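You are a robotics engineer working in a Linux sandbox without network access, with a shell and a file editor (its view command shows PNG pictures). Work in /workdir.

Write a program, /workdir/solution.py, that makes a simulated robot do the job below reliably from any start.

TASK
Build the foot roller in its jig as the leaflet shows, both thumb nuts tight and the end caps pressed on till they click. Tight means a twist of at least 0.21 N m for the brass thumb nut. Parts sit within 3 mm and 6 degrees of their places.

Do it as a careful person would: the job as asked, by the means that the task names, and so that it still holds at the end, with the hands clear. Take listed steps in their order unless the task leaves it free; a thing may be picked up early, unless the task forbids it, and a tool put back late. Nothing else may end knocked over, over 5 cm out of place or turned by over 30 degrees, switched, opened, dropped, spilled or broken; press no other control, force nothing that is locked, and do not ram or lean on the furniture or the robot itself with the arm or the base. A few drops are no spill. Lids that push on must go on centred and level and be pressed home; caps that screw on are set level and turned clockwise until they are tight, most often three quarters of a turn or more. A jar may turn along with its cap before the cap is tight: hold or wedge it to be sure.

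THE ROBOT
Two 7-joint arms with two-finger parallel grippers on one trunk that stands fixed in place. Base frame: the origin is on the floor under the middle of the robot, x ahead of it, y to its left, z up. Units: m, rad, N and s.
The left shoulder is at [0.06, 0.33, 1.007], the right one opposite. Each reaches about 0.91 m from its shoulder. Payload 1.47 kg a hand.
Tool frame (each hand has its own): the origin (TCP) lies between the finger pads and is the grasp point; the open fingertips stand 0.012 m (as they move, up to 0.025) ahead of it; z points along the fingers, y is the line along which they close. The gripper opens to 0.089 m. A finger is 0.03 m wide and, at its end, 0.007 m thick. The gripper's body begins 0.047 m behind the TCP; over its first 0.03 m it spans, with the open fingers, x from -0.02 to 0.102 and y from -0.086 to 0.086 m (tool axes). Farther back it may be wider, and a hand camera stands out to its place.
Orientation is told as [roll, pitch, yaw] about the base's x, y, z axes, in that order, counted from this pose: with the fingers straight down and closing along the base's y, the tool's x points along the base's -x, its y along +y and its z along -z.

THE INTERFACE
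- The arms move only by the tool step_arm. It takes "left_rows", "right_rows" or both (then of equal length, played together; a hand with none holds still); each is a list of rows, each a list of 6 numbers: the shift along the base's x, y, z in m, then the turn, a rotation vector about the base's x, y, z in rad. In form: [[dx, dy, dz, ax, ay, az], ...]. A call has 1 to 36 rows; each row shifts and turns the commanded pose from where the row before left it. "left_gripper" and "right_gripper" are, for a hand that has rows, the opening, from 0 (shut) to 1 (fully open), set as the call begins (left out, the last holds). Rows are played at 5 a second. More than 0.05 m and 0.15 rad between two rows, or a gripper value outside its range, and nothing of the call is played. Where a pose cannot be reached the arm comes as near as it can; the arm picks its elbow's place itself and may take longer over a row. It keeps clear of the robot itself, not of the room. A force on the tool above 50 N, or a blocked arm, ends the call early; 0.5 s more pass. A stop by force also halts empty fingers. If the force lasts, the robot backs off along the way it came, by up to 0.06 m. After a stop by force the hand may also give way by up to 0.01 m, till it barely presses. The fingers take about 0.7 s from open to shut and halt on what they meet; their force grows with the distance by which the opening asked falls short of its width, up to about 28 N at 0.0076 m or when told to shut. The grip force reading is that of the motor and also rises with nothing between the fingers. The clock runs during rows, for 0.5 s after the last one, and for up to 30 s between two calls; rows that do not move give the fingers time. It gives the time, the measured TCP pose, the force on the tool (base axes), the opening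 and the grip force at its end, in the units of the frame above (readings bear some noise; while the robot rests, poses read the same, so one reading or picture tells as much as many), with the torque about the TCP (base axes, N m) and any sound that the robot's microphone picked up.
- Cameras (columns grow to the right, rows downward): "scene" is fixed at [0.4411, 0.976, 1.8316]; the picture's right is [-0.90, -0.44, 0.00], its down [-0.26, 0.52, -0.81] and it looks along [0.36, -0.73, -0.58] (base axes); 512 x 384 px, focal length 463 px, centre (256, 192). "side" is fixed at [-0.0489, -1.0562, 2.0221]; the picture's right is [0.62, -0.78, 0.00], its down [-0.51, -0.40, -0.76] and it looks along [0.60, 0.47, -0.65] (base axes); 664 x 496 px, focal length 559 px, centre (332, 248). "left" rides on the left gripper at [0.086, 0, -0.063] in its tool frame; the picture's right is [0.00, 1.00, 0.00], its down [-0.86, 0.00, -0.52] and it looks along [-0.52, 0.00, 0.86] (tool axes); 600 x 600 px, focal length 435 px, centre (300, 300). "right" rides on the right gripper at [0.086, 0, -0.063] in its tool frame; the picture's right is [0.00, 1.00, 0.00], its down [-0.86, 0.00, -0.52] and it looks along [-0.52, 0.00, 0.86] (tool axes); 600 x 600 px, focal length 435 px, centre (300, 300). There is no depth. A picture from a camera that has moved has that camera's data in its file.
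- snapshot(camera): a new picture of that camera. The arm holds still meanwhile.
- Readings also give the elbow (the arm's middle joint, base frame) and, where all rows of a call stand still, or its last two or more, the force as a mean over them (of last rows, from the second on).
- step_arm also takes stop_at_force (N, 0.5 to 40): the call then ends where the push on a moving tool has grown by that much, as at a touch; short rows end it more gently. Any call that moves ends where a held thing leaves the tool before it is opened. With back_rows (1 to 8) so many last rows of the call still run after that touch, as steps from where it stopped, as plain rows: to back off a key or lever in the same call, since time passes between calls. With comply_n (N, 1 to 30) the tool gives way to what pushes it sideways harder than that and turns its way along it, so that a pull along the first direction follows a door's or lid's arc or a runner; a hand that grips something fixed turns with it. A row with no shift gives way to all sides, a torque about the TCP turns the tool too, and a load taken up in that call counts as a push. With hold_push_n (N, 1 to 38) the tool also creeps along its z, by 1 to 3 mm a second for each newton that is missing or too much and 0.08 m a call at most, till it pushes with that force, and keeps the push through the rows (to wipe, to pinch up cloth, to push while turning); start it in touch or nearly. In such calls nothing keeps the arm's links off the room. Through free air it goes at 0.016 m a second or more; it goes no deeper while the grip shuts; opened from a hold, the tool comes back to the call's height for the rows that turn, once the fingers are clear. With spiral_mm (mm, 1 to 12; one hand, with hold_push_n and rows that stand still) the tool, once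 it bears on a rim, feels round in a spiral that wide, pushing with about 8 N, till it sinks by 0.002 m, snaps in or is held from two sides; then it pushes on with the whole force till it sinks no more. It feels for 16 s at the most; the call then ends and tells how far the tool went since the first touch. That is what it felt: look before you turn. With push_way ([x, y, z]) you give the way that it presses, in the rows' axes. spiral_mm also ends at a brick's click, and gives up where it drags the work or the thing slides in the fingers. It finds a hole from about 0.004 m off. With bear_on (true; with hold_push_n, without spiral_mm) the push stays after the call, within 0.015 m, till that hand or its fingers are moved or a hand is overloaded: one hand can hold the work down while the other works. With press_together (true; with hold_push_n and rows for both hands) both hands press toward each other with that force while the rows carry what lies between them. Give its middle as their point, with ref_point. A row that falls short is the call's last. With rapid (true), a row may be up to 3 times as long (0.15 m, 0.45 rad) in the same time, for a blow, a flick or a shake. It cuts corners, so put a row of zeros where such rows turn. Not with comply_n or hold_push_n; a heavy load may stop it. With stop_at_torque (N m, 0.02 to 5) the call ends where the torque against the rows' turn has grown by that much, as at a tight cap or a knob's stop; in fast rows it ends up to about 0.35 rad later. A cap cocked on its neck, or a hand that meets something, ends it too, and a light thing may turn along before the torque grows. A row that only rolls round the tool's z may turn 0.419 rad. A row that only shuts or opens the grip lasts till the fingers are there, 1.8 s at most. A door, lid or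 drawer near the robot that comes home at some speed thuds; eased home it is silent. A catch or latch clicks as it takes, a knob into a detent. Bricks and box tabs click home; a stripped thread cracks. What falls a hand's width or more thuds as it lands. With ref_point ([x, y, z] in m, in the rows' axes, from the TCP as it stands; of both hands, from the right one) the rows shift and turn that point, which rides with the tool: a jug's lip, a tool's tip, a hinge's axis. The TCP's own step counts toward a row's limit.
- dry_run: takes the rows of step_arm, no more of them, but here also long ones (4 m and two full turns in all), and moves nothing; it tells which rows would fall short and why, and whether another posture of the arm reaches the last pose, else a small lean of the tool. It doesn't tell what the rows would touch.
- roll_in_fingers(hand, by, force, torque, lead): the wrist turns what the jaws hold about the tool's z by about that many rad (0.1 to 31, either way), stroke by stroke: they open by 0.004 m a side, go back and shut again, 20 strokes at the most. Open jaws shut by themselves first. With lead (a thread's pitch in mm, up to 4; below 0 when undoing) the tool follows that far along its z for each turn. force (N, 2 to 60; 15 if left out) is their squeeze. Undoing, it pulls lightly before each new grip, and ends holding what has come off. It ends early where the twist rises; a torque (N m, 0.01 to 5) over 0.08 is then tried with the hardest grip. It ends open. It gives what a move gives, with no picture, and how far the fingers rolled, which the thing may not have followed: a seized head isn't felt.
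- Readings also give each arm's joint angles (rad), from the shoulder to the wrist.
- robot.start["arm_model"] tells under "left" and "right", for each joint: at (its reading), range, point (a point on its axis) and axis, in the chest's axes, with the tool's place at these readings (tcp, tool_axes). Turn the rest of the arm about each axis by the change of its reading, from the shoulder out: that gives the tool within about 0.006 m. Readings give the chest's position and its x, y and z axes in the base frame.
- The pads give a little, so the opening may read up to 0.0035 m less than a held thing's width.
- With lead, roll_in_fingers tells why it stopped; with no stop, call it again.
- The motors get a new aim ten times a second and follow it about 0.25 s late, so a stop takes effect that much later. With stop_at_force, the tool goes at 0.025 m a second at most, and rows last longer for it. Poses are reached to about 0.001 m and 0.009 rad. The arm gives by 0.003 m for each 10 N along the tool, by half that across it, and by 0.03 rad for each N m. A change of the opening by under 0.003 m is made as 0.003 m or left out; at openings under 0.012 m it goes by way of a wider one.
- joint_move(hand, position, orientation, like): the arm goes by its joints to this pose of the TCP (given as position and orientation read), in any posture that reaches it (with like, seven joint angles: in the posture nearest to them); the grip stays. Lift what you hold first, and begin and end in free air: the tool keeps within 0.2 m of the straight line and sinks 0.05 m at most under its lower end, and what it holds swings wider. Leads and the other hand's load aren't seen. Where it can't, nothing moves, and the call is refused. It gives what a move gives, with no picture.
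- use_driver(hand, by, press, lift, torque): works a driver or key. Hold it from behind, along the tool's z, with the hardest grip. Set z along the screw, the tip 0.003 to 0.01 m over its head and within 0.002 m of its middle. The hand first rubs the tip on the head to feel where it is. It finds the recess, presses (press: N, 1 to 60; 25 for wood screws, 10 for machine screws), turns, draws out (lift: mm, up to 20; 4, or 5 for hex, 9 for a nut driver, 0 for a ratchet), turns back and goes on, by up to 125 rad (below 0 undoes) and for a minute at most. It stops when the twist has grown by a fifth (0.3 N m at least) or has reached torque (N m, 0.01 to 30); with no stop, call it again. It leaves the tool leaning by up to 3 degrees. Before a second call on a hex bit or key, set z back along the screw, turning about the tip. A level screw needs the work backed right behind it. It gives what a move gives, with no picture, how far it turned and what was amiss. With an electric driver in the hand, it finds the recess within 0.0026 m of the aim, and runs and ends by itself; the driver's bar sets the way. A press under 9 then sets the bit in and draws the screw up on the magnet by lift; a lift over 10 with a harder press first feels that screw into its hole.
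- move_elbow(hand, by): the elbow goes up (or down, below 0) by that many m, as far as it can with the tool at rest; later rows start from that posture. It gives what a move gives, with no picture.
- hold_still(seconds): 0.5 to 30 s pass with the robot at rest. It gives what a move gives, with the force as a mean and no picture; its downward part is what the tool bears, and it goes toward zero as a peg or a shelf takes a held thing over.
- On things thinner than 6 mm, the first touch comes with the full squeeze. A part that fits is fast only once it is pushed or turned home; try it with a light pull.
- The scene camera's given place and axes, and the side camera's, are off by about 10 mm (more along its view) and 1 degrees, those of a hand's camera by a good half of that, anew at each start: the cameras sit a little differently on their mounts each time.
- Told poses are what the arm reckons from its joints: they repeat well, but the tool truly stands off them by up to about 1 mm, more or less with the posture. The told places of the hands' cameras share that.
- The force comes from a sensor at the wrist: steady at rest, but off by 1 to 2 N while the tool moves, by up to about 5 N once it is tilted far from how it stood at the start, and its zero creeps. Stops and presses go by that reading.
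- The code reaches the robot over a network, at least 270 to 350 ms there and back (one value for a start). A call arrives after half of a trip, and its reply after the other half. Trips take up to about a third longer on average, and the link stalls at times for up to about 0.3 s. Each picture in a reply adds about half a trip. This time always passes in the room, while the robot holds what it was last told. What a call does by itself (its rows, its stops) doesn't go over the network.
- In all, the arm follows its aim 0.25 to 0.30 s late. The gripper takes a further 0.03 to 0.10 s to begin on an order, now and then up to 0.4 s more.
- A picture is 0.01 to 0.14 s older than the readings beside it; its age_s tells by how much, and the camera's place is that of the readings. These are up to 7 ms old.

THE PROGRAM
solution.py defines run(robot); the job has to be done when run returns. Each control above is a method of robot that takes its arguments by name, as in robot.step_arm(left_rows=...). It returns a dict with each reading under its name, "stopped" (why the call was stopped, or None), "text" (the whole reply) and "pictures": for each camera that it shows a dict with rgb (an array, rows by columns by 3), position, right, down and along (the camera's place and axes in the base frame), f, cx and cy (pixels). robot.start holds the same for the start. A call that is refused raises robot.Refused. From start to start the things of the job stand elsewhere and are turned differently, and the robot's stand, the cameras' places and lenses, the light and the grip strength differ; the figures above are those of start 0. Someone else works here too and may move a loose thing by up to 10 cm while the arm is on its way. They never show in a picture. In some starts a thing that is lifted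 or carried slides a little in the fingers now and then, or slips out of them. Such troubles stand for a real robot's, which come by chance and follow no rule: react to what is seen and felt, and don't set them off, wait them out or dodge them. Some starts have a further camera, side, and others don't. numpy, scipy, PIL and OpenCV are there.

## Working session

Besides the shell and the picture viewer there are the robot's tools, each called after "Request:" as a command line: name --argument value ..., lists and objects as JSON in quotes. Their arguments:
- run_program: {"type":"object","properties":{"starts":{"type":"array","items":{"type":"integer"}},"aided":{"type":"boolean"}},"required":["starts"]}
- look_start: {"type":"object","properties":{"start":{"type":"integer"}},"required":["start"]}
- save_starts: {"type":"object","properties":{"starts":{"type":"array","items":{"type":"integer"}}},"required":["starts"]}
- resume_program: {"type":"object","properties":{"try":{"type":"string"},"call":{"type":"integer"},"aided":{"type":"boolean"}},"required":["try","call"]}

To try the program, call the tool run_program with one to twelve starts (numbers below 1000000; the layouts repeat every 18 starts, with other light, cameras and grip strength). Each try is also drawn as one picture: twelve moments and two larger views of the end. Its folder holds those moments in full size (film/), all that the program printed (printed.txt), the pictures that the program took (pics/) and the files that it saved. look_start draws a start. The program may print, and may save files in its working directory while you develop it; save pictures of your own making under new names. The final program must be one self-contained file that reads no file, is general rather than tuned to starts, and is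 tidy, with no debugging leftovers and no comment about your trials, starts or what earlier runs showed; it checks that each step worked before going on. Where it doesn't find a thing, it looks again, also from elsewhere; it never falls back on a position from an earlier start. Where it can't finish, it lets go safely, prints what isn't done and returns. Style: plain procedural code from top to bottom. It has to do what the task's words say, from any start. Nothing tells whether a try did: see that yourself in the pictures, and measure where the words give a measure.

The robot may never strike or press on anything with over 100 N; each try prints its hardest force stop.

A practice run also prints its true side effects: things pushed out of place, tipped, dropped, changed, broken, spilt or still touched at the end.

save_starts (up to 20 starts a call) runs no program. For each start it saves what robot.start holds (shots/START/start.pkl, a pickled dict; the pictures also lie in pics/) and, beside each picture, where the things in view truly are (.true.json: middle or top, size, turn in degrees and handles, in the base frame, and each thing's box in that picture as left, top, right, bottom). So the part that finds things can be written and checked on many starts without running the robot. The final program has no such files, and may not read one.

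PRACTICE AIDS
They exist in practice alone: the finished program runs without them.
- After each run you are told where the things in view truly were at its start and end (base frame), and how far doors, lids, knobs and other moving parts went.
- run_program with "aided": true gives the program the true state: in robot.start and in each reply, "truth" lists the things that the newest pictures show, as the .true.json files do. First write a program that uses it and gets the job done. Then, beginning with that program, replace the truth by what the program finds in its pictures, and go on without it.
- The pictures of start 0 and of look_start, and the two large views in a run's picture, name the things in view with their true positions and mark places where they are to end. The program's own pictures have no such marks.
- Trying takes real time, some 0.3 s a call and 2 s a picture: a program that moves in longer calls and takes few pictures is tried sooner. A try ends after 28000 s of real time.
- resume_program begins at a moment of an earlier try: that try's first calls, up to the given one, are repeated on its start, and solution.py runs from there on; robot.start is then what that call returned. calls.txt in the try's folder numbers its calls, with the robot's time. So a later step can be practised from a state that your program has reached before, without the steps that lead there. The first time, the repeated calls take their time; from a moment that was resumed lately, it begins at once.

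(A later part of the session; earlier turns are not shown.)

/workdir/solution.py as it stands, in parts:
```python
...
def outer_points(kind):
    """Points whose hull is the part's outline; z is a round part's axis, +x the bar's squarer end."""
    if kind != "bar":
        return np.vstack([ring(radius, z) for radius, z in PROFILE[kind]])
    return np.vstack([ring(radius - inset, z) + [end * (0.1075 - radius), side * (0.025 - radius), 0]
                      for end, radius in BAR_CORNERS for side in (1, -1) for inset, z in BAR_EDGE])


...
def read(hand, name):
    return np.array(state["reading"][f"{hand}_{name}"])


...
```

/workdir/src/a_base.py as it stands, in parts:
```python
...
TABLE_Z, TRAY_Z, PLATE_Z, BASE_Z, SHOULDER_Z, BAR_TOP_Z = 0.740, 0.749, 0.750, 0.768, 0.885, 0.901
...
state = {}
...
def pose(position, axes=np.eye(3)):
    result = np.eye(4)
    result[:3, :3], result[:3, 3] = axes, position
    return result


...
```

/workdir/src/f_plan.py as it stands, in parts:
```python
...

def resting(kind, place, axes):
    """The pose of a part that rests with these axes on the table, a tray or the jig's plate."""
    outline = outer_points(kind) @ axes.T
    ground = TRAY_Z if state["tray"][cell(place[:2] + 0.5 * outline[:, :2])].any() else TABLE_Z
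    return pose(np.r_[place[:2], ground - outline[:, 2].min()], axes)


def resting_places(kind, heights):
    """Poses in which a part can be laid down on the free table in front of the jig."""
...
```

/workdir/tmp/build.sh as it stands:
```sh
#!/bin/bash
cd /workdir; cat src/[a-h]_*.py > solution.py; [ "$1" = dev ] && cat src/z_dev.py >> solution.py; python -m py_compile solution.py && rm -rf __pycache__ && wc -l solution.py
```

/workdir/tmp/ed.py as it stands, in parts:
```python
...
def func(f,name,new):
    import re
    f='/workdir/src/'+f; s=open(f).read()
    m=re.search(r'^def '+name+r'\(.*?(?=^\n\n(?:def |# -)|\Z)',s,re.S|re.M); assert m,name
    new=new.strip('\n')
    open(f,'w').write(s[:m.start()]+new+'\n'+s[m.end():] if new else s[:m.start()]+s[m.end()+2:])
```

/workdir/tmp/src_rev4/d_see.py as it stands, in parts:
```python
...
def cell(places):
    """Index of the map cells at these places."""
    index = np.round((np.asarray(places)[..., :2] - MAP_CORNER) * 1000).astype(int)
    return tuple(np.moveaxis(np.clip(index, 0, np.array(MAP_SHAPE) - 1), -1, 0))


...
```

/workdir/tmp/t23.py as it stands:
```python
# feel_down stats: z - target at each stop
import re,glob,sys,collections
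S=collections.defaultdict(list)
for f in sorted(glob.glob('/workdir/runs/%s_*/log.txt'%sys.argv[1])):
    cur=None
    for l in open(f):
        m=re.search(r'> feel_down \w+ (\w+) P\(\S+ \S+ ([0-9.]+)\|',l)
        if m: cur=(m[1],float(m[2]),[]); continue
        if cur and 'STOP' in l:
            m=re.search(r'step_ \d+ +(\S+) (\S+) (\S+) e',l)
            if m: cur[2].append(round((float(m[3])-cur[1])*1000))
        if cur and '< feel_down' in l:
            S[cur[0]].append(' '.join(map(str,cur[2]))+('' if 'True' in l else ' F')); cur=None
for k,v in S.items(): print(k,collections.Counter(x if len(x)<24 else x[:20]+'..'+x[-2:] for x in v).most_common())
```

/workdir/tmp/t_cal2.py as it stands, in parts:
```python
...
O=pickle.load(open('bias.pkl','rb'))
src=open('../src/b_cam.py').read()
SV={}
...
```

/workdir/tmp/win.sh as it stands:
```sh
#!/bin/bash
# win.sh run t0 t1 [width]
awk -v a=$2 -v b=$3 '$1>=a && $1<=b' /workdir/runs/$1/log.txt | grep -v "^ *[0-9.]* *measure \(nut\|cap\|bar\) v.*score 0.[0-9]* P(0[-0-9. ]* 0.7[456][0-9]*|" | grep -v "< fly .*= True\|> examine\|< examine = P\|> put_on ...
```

View /workdir/tmp/a.png

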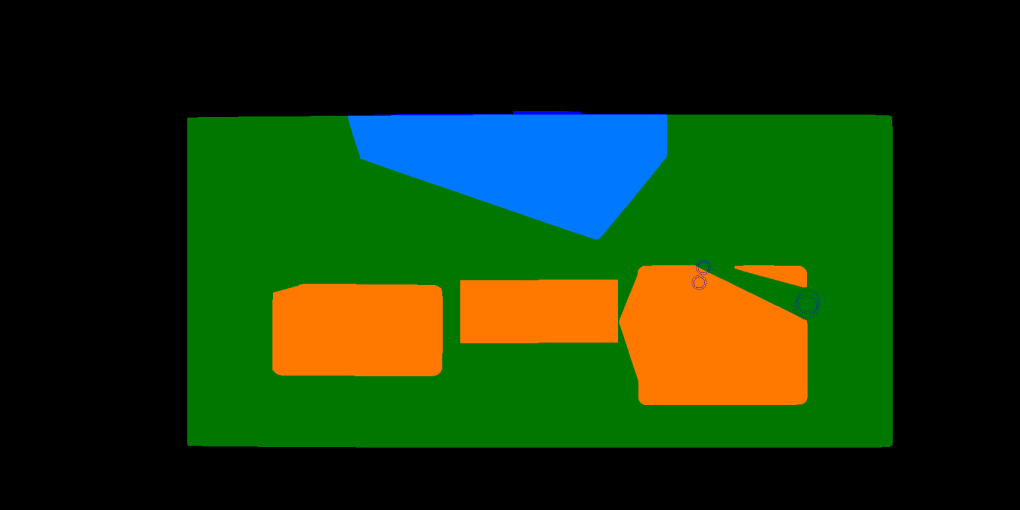

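```bash
cd /workdir/tmp && python - <<'EOF'
from ed import *
func('f_plan.py','resting','''
def resting(kind, place, axes):
    """The pose of a part that rests with these axes on the table or a tray. The bar may hide its tray but for the ends."""
    outline = outer_points(kind) @ axes.T
    footprint = place[:2] + outline[:, :2] * (1 if kind == "bar" else 0.5)
    ground = TRAY_Z if state["tray"][cell(footprint)].any() else TABLE_Z
    return pose(np.r_[place[:2], ground - outline[:, 2].min()], axes)
''')
s=open('../src/c_col.py').read(); print(repr(s[:12]), repr(s[-30:])); s=open('../src/d_see.py').read(); print(repr(s[:30])); s=open('../src/b_cam.py').read(); print(repr(s[:12]),repr(s[-30:])); s=open('../src/a_base.py').read(); print(repr(s[-30:]))
EOF
./build.sh; awk 'BEGIN{n=0} /^$/{n++; if(n==3) print NR; next} {n=0}' ../solution.py; grep -n "^def hand_boxes" -B4 ../solution.py | head; awk 'length>130' ../solution.py | wc -l; awk 'length>120' ../solution.py | wc -l
```

```text
'\n\n# Shades o' 'urs))[1]].reshape(64, 64, 64)\n'
'\n\ndef hand_boxes(opening):\n   '
'\n# ---------' 'error)) < 0.7) * good.mean()\n\n'
' / 2 - 0.009) ** 2) - 0.0299\n\n'
1341 solution.py
216
240-    colours = np.indices((64, 64, 64)).reshape(3, -1).T * 4 + 1.5
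241-    return labels[distinct][cKDTree(tone(shades[distinct])).query(tone(colours))[1]].reshape(64, 64, 64)
242-
243-
244:def hand_boxes(opening):
7
18
```

```bash
cd /workdir && python - <<'EOF'
f='src/b_cam.py'; s=open(f).read(); open(f,'w').write(s.rstrip('\n')+'\n')
EOF
tmp/build.sh; awk 'BEGIN{n=0} /^$/{n++; if(n==3) print NR; next} {n=0}' solution.py; tmp/build.sh dev
```

```text
1340 solution.py
1425 solution.py
```

Request:
run_program --starts '[87,86,80,82,91,93,95,96,100,101,106,107]' --aided true

```text
start 87: the program ran to its end; ended at 1549 s after 786 calls; force stops 0; side effects: none; picture: runs/020_start87/film.png
truly, at the start (base frame, m): ribbed roller middle [0.652, 0.361, 0.768], turned -90.0 degrees; studded roller middle [0.746, 0.29, 0.768], turned -12.0 degrees; studded roller middle [0.678, -0.391, 0.768], turned -90.0 degrees; ribbed roller middle [0.652, 0.148, 0.768], turned -90.0 degrees; studded roller middle [0.678, -0.249, 0.768], turned -90.0 degrees; jade roller middle [0.662, 0.294, 0.768], turned -19.0 degrees; jade roller middle [0.715, 0.209, 0.768], turned 167.0 degrees; studded roller middle [0.678, -0.462, 0.768], turned -90.0 degrees; ribbed roller middle [0.728, 0.361, 0.768], turned -90.0 degrees; studded roller middle [0.678, -0.32, 0.768], turned -90.0 degrees; studded roller middle [0.652, 0.219, 0.768], turned -90.0 degrees; ribbed roller middle [0.728, 0.148, 0.768], turned -90.0 degrees; side bar middle [0.774, -0.331, 0.757], turned 104.0 degrees; brass thumb nut middle [0.608, -0.249, 0.758], turned 90.0 degrees; black end cap middle [0.608, -0.391, 0.757], turned 90.0 degrees; brass thumb nut middle [0.608, -0.32, 0.758], turned 90.0 degrees
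truly, at the end (base frame, m): ribbed roller middle [0.729, -0.12, 0.863], turned -148.0 degrees; studded roller middle [0.73, -0.027, 0.863], turned -62.0 degrees; studded roller middle [0.73, -0.119, 0.825], turned -63.0 degrees; ribbed roller middle [0.73, -0.119, 0.787], turned -92.0 degrees; studded roller middle [0.73, -0.028, 0.787], turned -91.0 degrees; jade roller middle [0.73, -0.073, 0.825], turned -18.0 degrees; jade roller middle [0.73, -0.027, 0.825], turned 126.0 degrees; studded roller middle [0.73, -0.074, 0.863], turned -23.0 degrees; ribbed roller middle [0.73, 0.018, 0.863], turned -150.0 degrees; studded roller middle [0.73, -0.074, 0.787], turned -65.0 degrees; studded roller middle [0.731, 0.018, 0.825], turned -144.0 degrees; ribbed roller middle [0.73, 0.019, 0.787], turned -113.0 degrees; side bar middle [0.73, -0.05, 0.893], turned -91.0 degrees; brass thumb nut middle [0.731, 0.018, 0.91], turned 81.0 degrees; brass thumb nut middle [0.73, -0.12, 0.91], turned 100.0 degrees
The foot roller is built.
t=1549 pics=117

start 86: the program ran to its end; ended at 1472 s after 716 calls; force stops 0; side effects: none; picture: runs/020_start86/film.png
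truly, at the start (base frame, m): ribbed roller middle [0.459, 0.303, 0.764], turned -171.0 degrees; studded roller middle [0.604, 0.238, 0.768], turned 159.0 degrees; studded roller middle [0.505, -0.438, 0.768], turned -117.0 degrees; ribbed roller middle [0.51, 0.098, 0.768], turned -90.0 degrees; studded roller middle [0.528, -0.299, 0.768], turned -90.0 degrees; jade roller middle [0.532, 0.281, 0.768], turned -36.0 degrees; jade roller middle [0.614, 0.167, 0.768], turned 47.0 degrees; studded roller middle [0.515, -0.584, 0.759], turned -173.0 degrees; ribbed roller middle [0.62, 0.322, 0.768], turned -75.0 degrees; studded roller middle [0.528, -0.37, 0.768], turned -90.0 degrees; studded roller middle [0.51, 0.169, 0.768], turned -90.0 degrees; ribbed roller middle [0.586, 0.098, 0.768], turned -90.0 degrees; side bar middle [0.614, -0.464, 0.757], turned -106.0 degrees; brass thumb nut middle [0.458, -0.299, 0.758], turned 90.0 degrees; black end cap middle [0.437, -0.421, 0.757], turned 111.0 degrees; brass thumb nut middle [0.458, -0.37, 0.758], turned 90.0 degrees
truly, at the end (base frame, m): ribbed roller middle [0.58, -0.031, 0.863], turned 171.0 degrees; studded roller middle [0.58, -0.077, 0.863], turned 107.0 degrees; studded roller middle [0.58, -0.169, 0.825], turned -49.0 degrees; ribbed roller middle [0.58, -0.169, 0.787], turned -110.0 degrees; studded roller middle [0.58, -0.078, 0.787], turned -107.0 degrees; jade roller middle [0.579, -0.124, 0.825], turned -97.0 degrees; jade roller middle [0.58, -0.078, 0.825], turned -2.0 degrees; studded roller middle [0.579, -0.124, 0.863], turned -89.0 degrees; ribbed roller middle [0.58, -0.17, 0.863], turned -113.0 degrees; studded roller middle [0.58, -0.124, 0.787], turned -56.0 degrees; studded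 roller middle [0.58, -0.032, 0.825], turned -106.0 degrees; ribbed roller middle [0.58, -0.032, 0.787], turned -89.0 degrees; side bar middle [0.58, -0.1, 0.893], turned -90.0 degrees; brass thumb nut middle [0.58, -0.031, 0.91], turned 106.0 degrees; black end cap middle [0.58, -0.077, 0.909], turned 155.0 degrees; brass thumb nut middle [0.58, -0.169, 0.91], turned 104.0 degrees
The foot roller is built.
t=1472 pics=107

start 80: the program ran to its end; ended at 1640 s after 816 calls; force stops 0; side effects: none; picture: runs/020_start80/film.png
truly, at the start (base frame, m): ribbed roller middle [0.652, 0.307, 0.768], turned -92.0 degrees; studded roller middle [0.806, 0.206, 0.759], turned 79.0 degrees; studded roller middle [0.678, -0.441, 0.768], turned -90.0 degrees; ribbed roller middle [0.645, 0.094, 0.768], turned -92.0 degrees; studded roller middle [0.678, -0.299, 0.768], turned -90.0 degrees; jade roller middle [0.65, 0.236, 0.768], turned -92.0 degrees; jade roller middle [0.723, 0.163, 0.768], turned -92.0 degrees; studded roller middle [0.672, -0.585, 0.759], turned -7.0 degrees; ribbed roller middle [0.728, 0.305, 0.768], turned -92.0 degrees; studded roller middle [0.678, -0.37, 0.768], turned -90.0 degrees; studded roller middle [0.647, 0.165, 0.768], turned -92.0 degrees; ribbed roller middle [0.743, 0.085, 0.768], turned -128.0 degrees; side bar middle [0.76, -0.405, 0.757], turned -90.0 degrees; brass thumb nut middle [0.608, -0.299, 0.758], turned 90.0 degrees; black end cap middle [0.608, -0.441, 0.757], turned 90.0 degrees; brass thumb nut middle [0.608, -0.37, 0.758], turned 90.0 degrees
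truly, at the end (base frame, m): ribbed roller middle [0.731, -0.169, 0.863], turned -132.0 degrees; studded roller middle [0.73, -0.077, 0.863], turned 56.0 degrees; studded roller middle [0.73, -0.17, 0.825], turned -10.0 degrees; ribbed roller middle [0.73, -0.17, 0.787], turned -110.0 degrees; studded roller middle [0.73, -0.077, 0.787], turned -58.0 degrees; jade roller middle [0.73, -0.124, 0.825], turned -87.0 degrees; jade roller middle [0.73, -0.077, 0.825], turned -70.0 degrees; studded roller middle [0.73, -0.123, 0.863], turned 1.0 degrees; ribbed roller middle [0.731, -0.031, 0.863], turned -146.0 degrees; studded roller middle [0.73, -0.123, 0.787], turned -71.0 degrees; studded roller middle [0.73, -0.031, 0.825], turned -95.0 degrees; ribbed roller middle [0.731, -0.031, 0.787], turned -81.0 degrees; side bar middle [0.73, -0.101, 0.893], turned -90.0 degrees; brass thumb nut middle [0.731, -0.031, 0.91], turned 153.0 degrees; black end cap middle [0.731, -0.077, 0.909], turned 112.0 degrees; brass thumb nut middle [0.73, -0.169, 0.91], turned 42.0 degrees
The foot roller is built.
t=1639 pics=125

start 82: the program ran to its end; ended at 1563 s after 748 calls; force stops 0; side effects: none; picture: runs/020_start82/film.png
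truly, at the start (base frame, m): ribbed roller middle [0.615, 0.411, 0.768], turned -96.0 degrees; studded roller middle [0.684, 0.333, 0.768], turned -96.0 degrees; studded roller middle [0.625, -0.329, 0.768], turned 60.0 degrees; ribbed roller middle [0.595, 0.199, 0.768], turned -96.0 degrees; studded roller middle [0.628, -0.199, 0.768], turned -90.0 degrees; jade roller middle [0.618, 0.352, 0.768], turned 97.0 degrees; jade roller middle [0.748, 0.254, 0.759], turned -74.0 degrees; studded roller middle [0.614, -0.401, 0.768], turned 176.0 degrees; ribbed roller middle [0.703, 0.414, 0.768], turned 26.0 degrees; studded roller middle [0.628, -0.27, 0.768], turned -90.0 degrees; studded roller middle [0.602, 0.27, 0.768], turned -96.0 degrees; ribbed roller middle [0.671, 0.192, 0.768], turned -96.0 degrees; side bar middle [0.71, -0.305, 0.757], turned -90.0 degrees; brass thumb nut middle [0.558, -0.199, 0.758], turned 90.0 degrees; black end cap middle [0.558, -0.341, 0.757], turned 90.0 degrees; brass thumb nut middle [0.558, -0.27, 0.758], turned 90.0 degrees
truly, at the end (base frame, m): ribbed roller middle [0.68, -0.069, 0.863], turned -140.0 degrees; studded roller middle [0.681, 0.023, 0.863], turned -168.0 degrees; studded roller middle [0.68, -0.07, 0.825], turned 100.0 degrees; ribbed roller middle [0.679, -0.069, 0.787], turned -91.0 degrees; studded roller middle [0.68, 0.023, 0.787], turned -58.0 degrees; jade roller middle [0.68, -0.023, 0.825], turned 96.0 degrees; jade roller middle [0.681, 0.023, 0.825], turned -153.0 degrees; studded roller middle [0.68, -0.023, 0.863], turned -117.0 degrees; ribbed roller middle [0.68, 0.069, 0.863], turned -41.0 degrees; studded roller middle [0.68, -0.023, 0.787], turned -94.0 degrees; studded roller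 middle [0.68, 0.068, 0.825], turned -97.0 degrees; ribbed roller middle [0.68, 0.069, 0.787], turned -101.0 degrees; side bar middle [0.68, 0.001, 0.893], turned -91.0 degrees; brass thumb nut middle [0.681, 0.069, 0.91], turned 91.0 degrees; black end cap middle [0.68, 0.023, 0.909], turned 119.0 degrees; brass thumb nut middle [0.68, -0.069, 0.91], turned 105.0 degrees
The foot roller is built.
t=1563 pics=112

start 91: the program ran to its end; ended at 1829 s after 909 calls; force stops 0; side effects: none; picture: runs/020_start91/film.png
truly, at the start (base frame, m): ribbed roller middle [0.652, 0.211, 0.768], turned -90.0 degrees; studded roller middle [0.728, 0.14, 0.768], turned -90.0 degrees; studded roller middle [0.678, -0.541, 0.768], turned -90.0 degrees; ribbed roller middle [0.652, -0.002, 0.768], turned -90.0 degrees; studded roller middle [0.678, -0.399, 0.768], turned -90.0 degrees; jade roller middle [0.652, 0.14, 0.768], turned -90.0 degrees; jade roller middle [0.796, 0.09, 0.759], turned 103.0 degrees; studded roller middle [0.657, -0.611, 0.768], turned -168.0 degrees; ribbed roller middle [0.751, 0.197, 0.768], turned -177.0 degrees; studded roller middle [0.678, -0.47, 0.768], turned -90.0 degrees; studded roller middle [0.652, 0.069, 0.768], turned -90.0 degrees; ribbed roller middle [0.728, -0.002, 0.768], turned -90.0 degrees; side bar middle [0.76, -0.505, 0.757], turned -90.0 degrees; brass thumb nut middle [0.608, -0.399, 0.758], turned 90.0 degrees; black end cap middle [0.611, -0.523, 0.757], turned -103.0 degrees; brass thumb nut middle [0.608, -0.47, 0.758], turned 90.0 degrees
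truly, at the end (base frame, m): ribbed roller middle [0.729, -0.269, 0.863], turned -71.0 degrees; studded roller middle [0.73, -0.177, 0.863], turned -57.0 degrees; studded roller middle [0.729, -0.269, 0.825], turned -116.0 degrees; ribbed roller middle [0.729, -0.27, 0.787], turned 170.0 degrees; studded roller middle [0.73, -0.177, 0.787], turned -61.0 degrees; jade roller middle [0.73, -0.222, 0.825], turned -91.0 degrees; jade roller middle [0.73, -0.177, 0.825], turned 65.0 degrees; studded roller middle [0.73, -0.223, 0.863], turned -82.0 degrees; ribbed roller middle [0.729, -0.131, 0.863], turned 115.0 degrees; studded roller middle [0.73, -0.223, 0.787], turned 34.0 degrees; studded roller middle [0.729, -0.131, 0.825], turned -85.0 degrees; ribbed roller middle [0.73, -0.131, 0.787], turned 45.0 degrees; side bar middle [0.729, -0.199, 0.893], turned -90.0 degrees; brass thumb nut middle [0.73, -0.131, 0.91], turned 105.0 degrees; brass thumb nut middle [0.73, -0.269, 0.91], turned 69.0 degrees; side bar board middle [0.69, -0.505, 0.744], turned -90.0 degrees
The foot roller is built.
t=1829 pics=153

start 93: the program ran to its end; ended at 1466 s after 716 calls; force stops 0; side effects: none; picture: runs/020_start93/film.png
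truly, at the start (base frame, m): ribbed roller middle [0.592, 0.27, 0.768], turned -88.0 degrees; studded roller middle [0.673, 0.118, 0.768], turned 32.0 degrees; studded roller middle [0.628, -0.491, 0.768], turned -90.0 degrees; ribbed roller middle [0.6, 0.057, 0.768], turned -88.0 degrees; studded roller middle [0.628, -0.349, 0.768], turned -90.0 degrees; jade roller middle [0.531, 0.193, 0.759], turned -108.0 degrees; jade roller middle [0.745, 0.132, 0.759], turned 151.0 degrees; studded roller middle [0.628, -0.562, 0.768], turned -90.0 degrees; ribbed roller middle [0.665, 0.203, 0.768], turned 42.0 degrees; studded roller middle [0.628, -0.42, 0.768], turned -90.0 degrees; studded roller middle [0.597, 0.128, 0.768], turned -88.0 degrees; ribbed roller middle [0.691, 0.048, 0.768], turned 136.0 degrees; side bar middle [0.702, -0.564, 0.757], turned -82.0 degrees; brass thumb nut middle [0.558, -0.349, 0.758], turned 90.0 degrees; black end cap middle [0.558, -0.491, 0.757], turned 90.0 degrees; brass thumb nut middle [0.558, -0.42, 0.758], turned 90.0 degrees
truly, at the end (base frame, m): ribbed roller middle [0.679, -0.219, 0.863], turned -83.0 degrees; studded roller middle [0.681, -0.081, 0.825], turned 40.0 degrees; studded roller middle [0.679, -0.22, 0.825], turned -55.0 degrees; ribbed roller middle [0.68, -0.219, 0.787], turned -93.0 degrees; studded roller middle [0.68, -0.127, 0.787], turned -22.0 degrees; jade roller middle [0.68, -0.173, 0.825], turned 108.0 degrees; jade roller middle [0.681, -0.127, 0.825], turned 114.0 degrees; studded roller middle [0.68, -0.173, 0.863], turned -2.0 degrees; ribbed roller middle [0.681, -0.081, 0.863], turned -2.0 degrees; studded roller middle [0.68, -0.173, 0.787], turned -58.0 degrees; studded roller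 middle [0.681, -0.127, 0.863], turned -129.0 degrees; ribbed roller middle [0.68, -0.082, 0.787], turned 148.0 degrees; side bar middle [0.68, -0.15, 0.893], turned -90.0 degrees; brass thumb nut middle [0.68, -0.081, 0.91], turned 89.0 degrees; brass thumb nut middle [0.68, -0.219, 0.91], turned 104.0 degrees; side bar board middle [0.64, -0.455, 0.744], turned -90.0 degrees
The foot roller is built.
t=1466 pics=104

start 95: the program ran to its end; ended at 1584 s after 821 calls; force stops 0; side effects: none; picture: runs/020_start95/film.png
truly, at the start (base frame, m): ribbed roller middle [0.662, 0.411, 0.768], turned -93.0 degrees; studded roller middle [0.786, 0.285, 0.763], turned 98.0 degrees; studded roller middle [0.678, -0.351, 0.768], turned -21.0 degrees; ribbed roller middle [0.649, 0.198, 0.768], turned -93.0 degrees; studded roller middle [0.678, -0.199, 0.768], turned -90.0 degrees; jade roller middle [0.658, 0.34, 0.768], turned -93.0 degrees; jade roller middle [0.729, 0.264, 0.768], turned -93.0 degrees; studded roller middle [0.66, -0.444, 0.768], turned 174.0 degrees; ribbed roller middle [0.749, 0.35, 0.768], turned 132.0 degrees; studded roller middle [0.678, -0.27, 0.768], turned -90.0 degrees; studded roller middle [0.653, 0.269, 0.768], turned -93.0 degrees; ribbed roller middle [0.725, 0.193, 0.768], turned -93.0 degrees; side bar middle [0.76, -0.305, 0.757], turned -90.0 degrees; brass thumb nut middle [0.608, -0.199, 0.758], turned 90.0 degrees; black end cap middle [0.608, -0.341, 0.757], turned 90.0 degrees; brass thumb nut middle [0.608, -0.27, 0.758], turned 90.0 degrees
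truly, at the end (base frame, m): ribbed roller middle [0.731, -0.069, 0.863], turned -146.0 degrees; studded roller middle [0.73, 0.023, 0.863], turned 43.0 degrees; studded roller middle [0.731, -0.069, 0.825], turned 45.0 degrees; ribbed roller middle [0.73, -0.068, 0.787], turned -89.0 degrees; studded roller middle [0.731, 0.024, 0.787], turned -80.0 degrees; jade roller middle [0.731, -0.023, 0.825], turned -125.0 degrees; jade roller middle [0.73, 0.024, 0.825], turned -174.0 degrees; studded roller middle [0.731, -0.023, 0.863], turned -118.0 degrees; ribbed roller middle [0.73, 0.069, 0.863], turned 67.0 degrees; studded roller middle [0.731, -0.023, 0.787], turned -58.0 degrees; studded roller middle [0.73, 0.069, 0.825], turned -165.0 degrees; ribbed roller middle [0.731, 0.07, 0.787], turned -157.0 degrees; side bar middle [0.731, 0.0, 0.893], turned -91.0 degrees; brass thumb nut middle [0.73, 0.069, 0.91], turned 132.0 degrees; black end cap middle [0.73, 0.023, 0.909], turned 99.0 degrees; brass thumb nut middle [0.731, -0.069, 0.91], turned 101.0 degrees
The foot roller is built.
t=1584 pics=119

start 96: the program ran to its end; ended at 1460 s after 706 calls; force stops 0; side effects: none; picture: runs/020_start96/film.png
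truly, at the start (base frame, m): ribbed roller middle [0.588, 0.353, 0.768], turned -102.0 degrees; studded roller middle [0.674, 0.339, 0.768], turned -89.0 degrees; studded roller middle [0.628, -0.341, 0.768], turned -90.0 degrees; ribbed roller middle [0.599, 0.196, 0.768], turned -89.0 degrees; studded roller middle [0.628, -0.199, 0.768], turned -90.0 degrees; jade roller middle [0.676, 0.398, 0.768], turned 20.0 degrees; jade roller middle [0.675, 0.268, 0.768], turned -89.0 degrees; studded roller middle [0.681, -0.434, 0.768], turned -93.0 degrees; ribbed roller middle [0.731, 0.302, 0.759], turned 87.0 degrees; studded roller middle [0.628, -0.27, 0.768], turned -90.0 degrees; studded roller middle [0.599, 0.267, 0.768], turned -89.0 degrees; ribbed roller middle [0.702, 0.2, 0.768], turned -3.0 degrees; side bar middle [0.72, -0.279, 0.757], turned -78.0 degrees; brass thumb nut middle [0.558, -0.199, 0.758], turned 90.0 degrees; black end cap middle [0.558, -0.341, 0.757], turned 90.0 degrees; brass thumb nut middle [0.558, -0.27, 0.758], turned 90.0 degrees
truly, at the end (base frame, m): ribbed roller middle [0.679, -0.069, 0.863], turned -154.0 degrees; studded roller middle [0.68, 0.023, 0.863], turned -153.0 degrees; studded roller middle [0.679, -0.069, 0.825], turned -23.0 degrees; ribbed roller middle [0.679, -0.069, 0.787], turned -94.0 degrees; studded roller middle [0.68, 0.023, 0.787], turned -83.0 degrees; jade roller middle [0.68, -0.023, 0.825], turned -93.0 degrees; jade roller middle [0.68, 0.023, 0.825], turned 153.0 degrees; studded roller middle [0.68, -0.023, 0.863], turned -14.0 degrees; ribbed roller middle [0.681, 0.069, 0.863], turned 25.0 degrees; studded roller middle [0.679, -0.023, 0.787], turned -77.0 degrees; studded roller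 middle [0.68, 0.069, 0.825], turned -87.0 degrees; ribbed roller middle [0.68, 0.069, 0.787], turned -66.0 degrees; side bar middle [0.68, 0.001, 0.893], turned -90.0 degrees; brass thumb nut middle [0.68, 0.069, 0.91], turned 99.0 degrees; black end cap middle [0.68, 0.023, 0.909], turned 126.0 degrees; brass thumb nut middle [0.68, -0.069, 0.91], turned 100.0 degrees
The foot roller is built.
t=1460 pics=105

start 100: the program ran to its end; ended at 1525 s after 743 calls; force stops 0; side effects: none; picture: runs/020_start100/film.png
truly, at the start (base frame, m): ribbed roller middle [0.615, 0.411, 0.768], turned -95.0 degrees; studded roller middle [0.684, 0.334, 0.768], turned -95.0 degrees; studded roller middle [0.625, -0.329, 0.768], turned 60.0 degrees; ribbed roller middle [0.595, 0.199, 0.768], turned -95.0 degrees; studded roller middle [0.628, -0.199, 0.768], turned -90.0 degrees; jade roller middle [0.618, 0.352, 0.768], turned 98.0 degrees; jade roller middle [0.748, 0.254, 0.759], turned -74.0 degrees; studded roller middle [0.614, -0.401, 0.768], turned 176.0 degrees; ribbed roller middle [0.703, 0.414, 0.768], turned 26.0 degrees; studded roller middle [0.628, -0.27, 0.768], turned -90.0 degrees; studded roller middle [0.602, 0.27, 0.768], turned -95.0 degrees; ribbed roller middle [0.67, 0.192, 0.768], turned -95.0 degrees; side bar middle [0.71, -0.305, 0.757], turned -90.0 degrees; brass thumb nut middle [0.558, -0.199, 0.758], turned 90.0 degrees; black end cap middle [0.558, -0.341, 0.757], turned 90.0 degrees; brass thumb nut middle [0.558, -0.27, 0.758], turned 90.0 degrees
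truly, at the end (base frame, m): ribbed roller middle [0.681, -0.069, 0.863], turned -153.0 degrees; studded roller middle [0.681, 0.023, 0.863], turned -163.0 degrees; studded roller middle [0.681, -0.069, 0.825], turned 98.0 degrees; ribbed roller middle [0.681, -0.069, 0.787], turned -122.0 degrees; studded roller middle [0.681, 0.023, 0.787], turned -34.0 degrees; jade roller middle [0.68, -0.023, 0.825], turned -72.0 degrees; jade roller middle [0.681, 0.023, 0.825], turned -142.0 degrees; studded roller middle [0.681, -0.022, 0.863], turned -123.0 degrees; ribbed roller middle [0.681, 0.069, 0.863], turned -49.0 degrees; studded roller middle [0.681, -0.023, 0.787], turned -90.0 degrees; studded roller middle [0.681, 0.069, 0.825], turned -97.0 degrees; ribbed roller middle [0.681, 0.069, 0.787], turned -128.0 degrees; side bar middle [0.681, 0.001, 0.893], turned -90.0 degrees; brass thumb nut middle [0.681, 0.069, 0.91], turned 83.0 degrees; brass thumb nut middle [0.681, -0.069, 0.91], turned 95.0 degrees
The foot roller is built.
t=1525 pics=112

start 101: the program ran to its end; ended at 1434 s after 771 calls; force stops 0; side effects: none; picture: runs/020_start101/film.png
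truly, at the start (base frame, m): ribbed roller middle [0.602, 0.211, 0.768], turned -90.0 degrees; studded roller middle [0.678, 0.14, 0.768], turned -90.0 degrees; studded roller middle [0.642, -0.554, 0.768], turned 176.0 degrees; ribbed roller middle [0.602, -0.002, 0.768], turned -90.0 degrees; studded roller middle [0.628, -0.399, 0.768], turned -90.0 degrees; jade roller middle [0.602, 0.14, 0.768], turned -90.0 degrees; jade roller middle [0.678, 0.069, 0.768], turned -90.0 degrees; studded roller middle [0.628, -0.612, 0.768], turned -90.0 degrees; ribbed roller middle [0.734, 0.218, 0.763], turned 100.0 degrees; studded roller middle [0.628, -0.47, 0.768], turned -90.0 degrees; studded roller middle [0.602, 0.069, 0.768], turned -90.0 degrees; ribbed roller middle [0.697, -0.009, 0.768], turned -123.0 degrees; side bar middle [0.71, -0.505, 0.757], turned -90.0 degrees; brass thumb nut middle [0.558, -0.399, 0.758], turned 90.0 degrees; black end cap middle [0.558, -0.541, 0.757], turned 90.0 degrees; brass thumb nut middle [0.558, -0.47, 0.758], turned 90.0 degrees
truly, at the end (base frame, m): ribbed roller middle [0.68, -0.131, 0.863], turned -96.0 degrees; studded roller middle [0.681, -0.177, 0.863], turned -70.0 degrees; studded roller middle [0.68, -0.269, 0.825], turned 74.0 degrees; ribbed roller middle [0.679, -0.269, 0.787], turned -163.0 degrees; studded roller middle [0.681, -0.177, 0.787], turned -24.0 degrees; jade roller middle [0.68, -0.223, 0.825], turned -75.0 degrees; jade roller middle [0.681, -0.177, 0.825], turned -76.0 degrees; studded roller middle [0.681, -0.223, 0.863], turned -8.0 degrees; ribbed roller middle [0.68, -0.269, 0.863], turned 49.0 degrees; studded roller middle [0.68, -0.224, 0.787], turned -4.0 degrees; studded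 roller middle [0.681, -0.131, 0.825], turned -69.0 degrees; ribbed roller middle [0.681, -0.131, 0.787], turned -100.0 degrees; side bar middle [0.68, -0.201, 0.893], turned -91.0 degrees; brass thumb nut middle [0.681, -0.131, 0.91], turned 105.0 degrees; black end cap middle [0.68, -0.177, 0.909], turned 124.0 degrees; brass thumb nut middle [0.68, -0.269, 0.91], turned 98.0 degrees
The foot roller is built.
t=1434 pics=110

start 106: the program ran to its end; ended at 1523 s after 743 calls; force stops 0; side effects: none; picture: runs/020_start106/film.png
truly, at the start (base frame, m): ribbed roller middle [0.552, 0.261, 0.768], turned -90.0 degrees; studded roller middle [0.706, 0.173, 0.759], turned 85.0 degrees; studded roller middle [0.578, -0.491, 0.768], turned -90.0 degrees; ribbed roller middle [0.552, 0.048, 0.768], turned -90.0 degrees; studded roller middle [0.578, -0.349, 0.768], turned -90.0 degrees; jade roller middle [0.552, 0.19, 0.768], turned -90.0 degrees; jade roller middle [0.628, 0.119, 0.768], turned -90.0 degrees; studded roller middle [0.578, -0.562, 0.768], turned -90.0 degrees; ribbed roller middle [0.628, 0.261, 0.768], turned -90.0 degrees; studded roller middle [0.578, -0.42, 0.768], turned -90.0 degrees; studded roller middle [0.552, 0.119, 0.768], turned -90.0 degrees; ribbed roller middle [0.628, 0.048, 0.768], turned -90.0 degrees; side bar middle [0.66, -0.455, 0.757], turned -90.0 degrees; brass thumb nut middle [0.508, -0.349, 0.758], turned 90.0 degrees; black end cap middle [0.5, -0.521, 0.757], turned -157.0 degrees; brass thumb nut middle [0.508, -0.42, 0.758], turned 90.0 degrees
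truly, at the end (base frame, m): ribbed roller middle [0.629, -0.22, 0.863], turned -129.0 degrees; studded roller middle [0.63, -0.128, 0.863], turned -17.0 degrees; studded roller middle [0.629, -0.219, 0.825], turned 30.0 degrees; ribbed roller middle [0.629, -0.22, 0.787], turned -82.0 degrees; studded roller middle [0.63, -0.128, 0.787], turned -65.0 degrees; jade roller middle [0.63, -0.173, 0.825], turned -115.0 degrees; jade roller middle [0.63, -0.128, 0.825], turned -137.0 degrees; studded roller middle [0.63, -0.173, 0.863], turned -10.0 degrees; ribbed roller middle [0.63, -0.082, 0.863], turned -144.0 degrees; studded roller middle [0.63, -0.173, 0.787], turned 24.0 degrees; studded roller middle [0.63, -0.082, 0.825], turned -92.0 degrees; ribbed roller middle [0.63, -0.081, 0.787], turned -113.0 degrees; side bar middle [0.63, -0.15, 0.893], turned -90.0 degrees; brass thumb nut middle [0.63, -0.082, 0.91], turned 91.0 degrees; brass thumb nut middle [0.63, -0.22, 0.91], turned 104.0 degrees; black end cap middle [0.63, -0.174, 0.909], turned 149.0 degrees
The foot roller is built.
t=1523 pics=111

start 107: the program ran to its end; ended at 1484 s after 766 calls; force stops 0; side effects: none; picture: runs/020_start107/film.png
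truly, at the start (base frame, m): ribbed roller middle [0.58, 0.348, 0.768], turned 107.0 degrees; studded roller middle [0.685, 0.293, 0.768], turned -36.0 degrees; studded roller middle [0.628, -0.391, 0.768], turned -90.0 degrees; ribbed roller middle [0.599, 0.143, 0.768], turned -89.0 degrees; studded roller middle [0.628, -0.249, 0.768], turned -90.0 degrees; jade roller middle [0.596, 0.285, 0.768], turned -89.0 degrees; jade roller middle [0.709, 0.202, 0.768], turned 92.0 degrees; studded roller middle [0.614, -0.535, 0.759], turned -2.0 degrees; ribbed roller middle [0.683, 0.361, 0.768], turned 2.0 degrees; studded roller middle [0.628, -0.32, 0.768], turned -90.0 degrees; studded roller middle [0.598, 0.214, 0.768], turned -89.0 degrees; ribbed roller middle [0.675, 0.145, 0.768], turned -89.0 degrees; side bar middle [0.71, -0.355, 0.757], turned -90.0 degrees; brass thumb nut middle [0.558, -0.249, 0.758], turned 90.0 degrees; black end cap middle [0.558, -0.391, 0.757], turned 90.0 degrees; brass thumb nut middle [0.558, -0.32, 0.758], turned 90.0 degrees
truly, at the end (base frame, m): ribbed roller middle [0.679, -0.119, 0.863], turned 64.0 degrees; studded roller middle [0.68, -0.027, 0.863], turned -99.0 degrees; studded roller middle [0.679, -0.12, 0.825], turned -27.0 degrees; ribbed roller middle [0.68, -0.119, 0.787], turned -115.0 degrees; studded roller middle [0.68, -0.027, 0.787], turned -61.0 degrees; jade roller middle [0.68, -0.074, 0.825], turned -97.0 degrees; jade roller middle [0.68, -0.028, 0.825], turned 46.0 degrees; studded roller middle [0.68, -0.074, 0.863], turned -145.0 degrees; ribbed roller middle [0.681, 0.019, 0.863], turned -96.0 degrees; studded roller middle [0.68, -0.074, 0.787], turned -68.0 degrees; studded roller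 middle [0.681, 0.019, 0.825], turned -94.0 degrees; ribbed roller middle [0.681, 0.019, 0.787], turned -99.0 degrees; side bar middle [0.681, -0.051, 0.893], turned -90.0 degrees; brass thumb nut middle [0.68, 0.018, 0.91], turned 81.0 degrees; black end cap middle [0.68, -0.028, 0.909], turned 133.0 degrees; brass thumb nut middle [0.68, -0.12, 0.91], turned 113.0 degrees
The foot roller is built.
t=1484 pics=104
```

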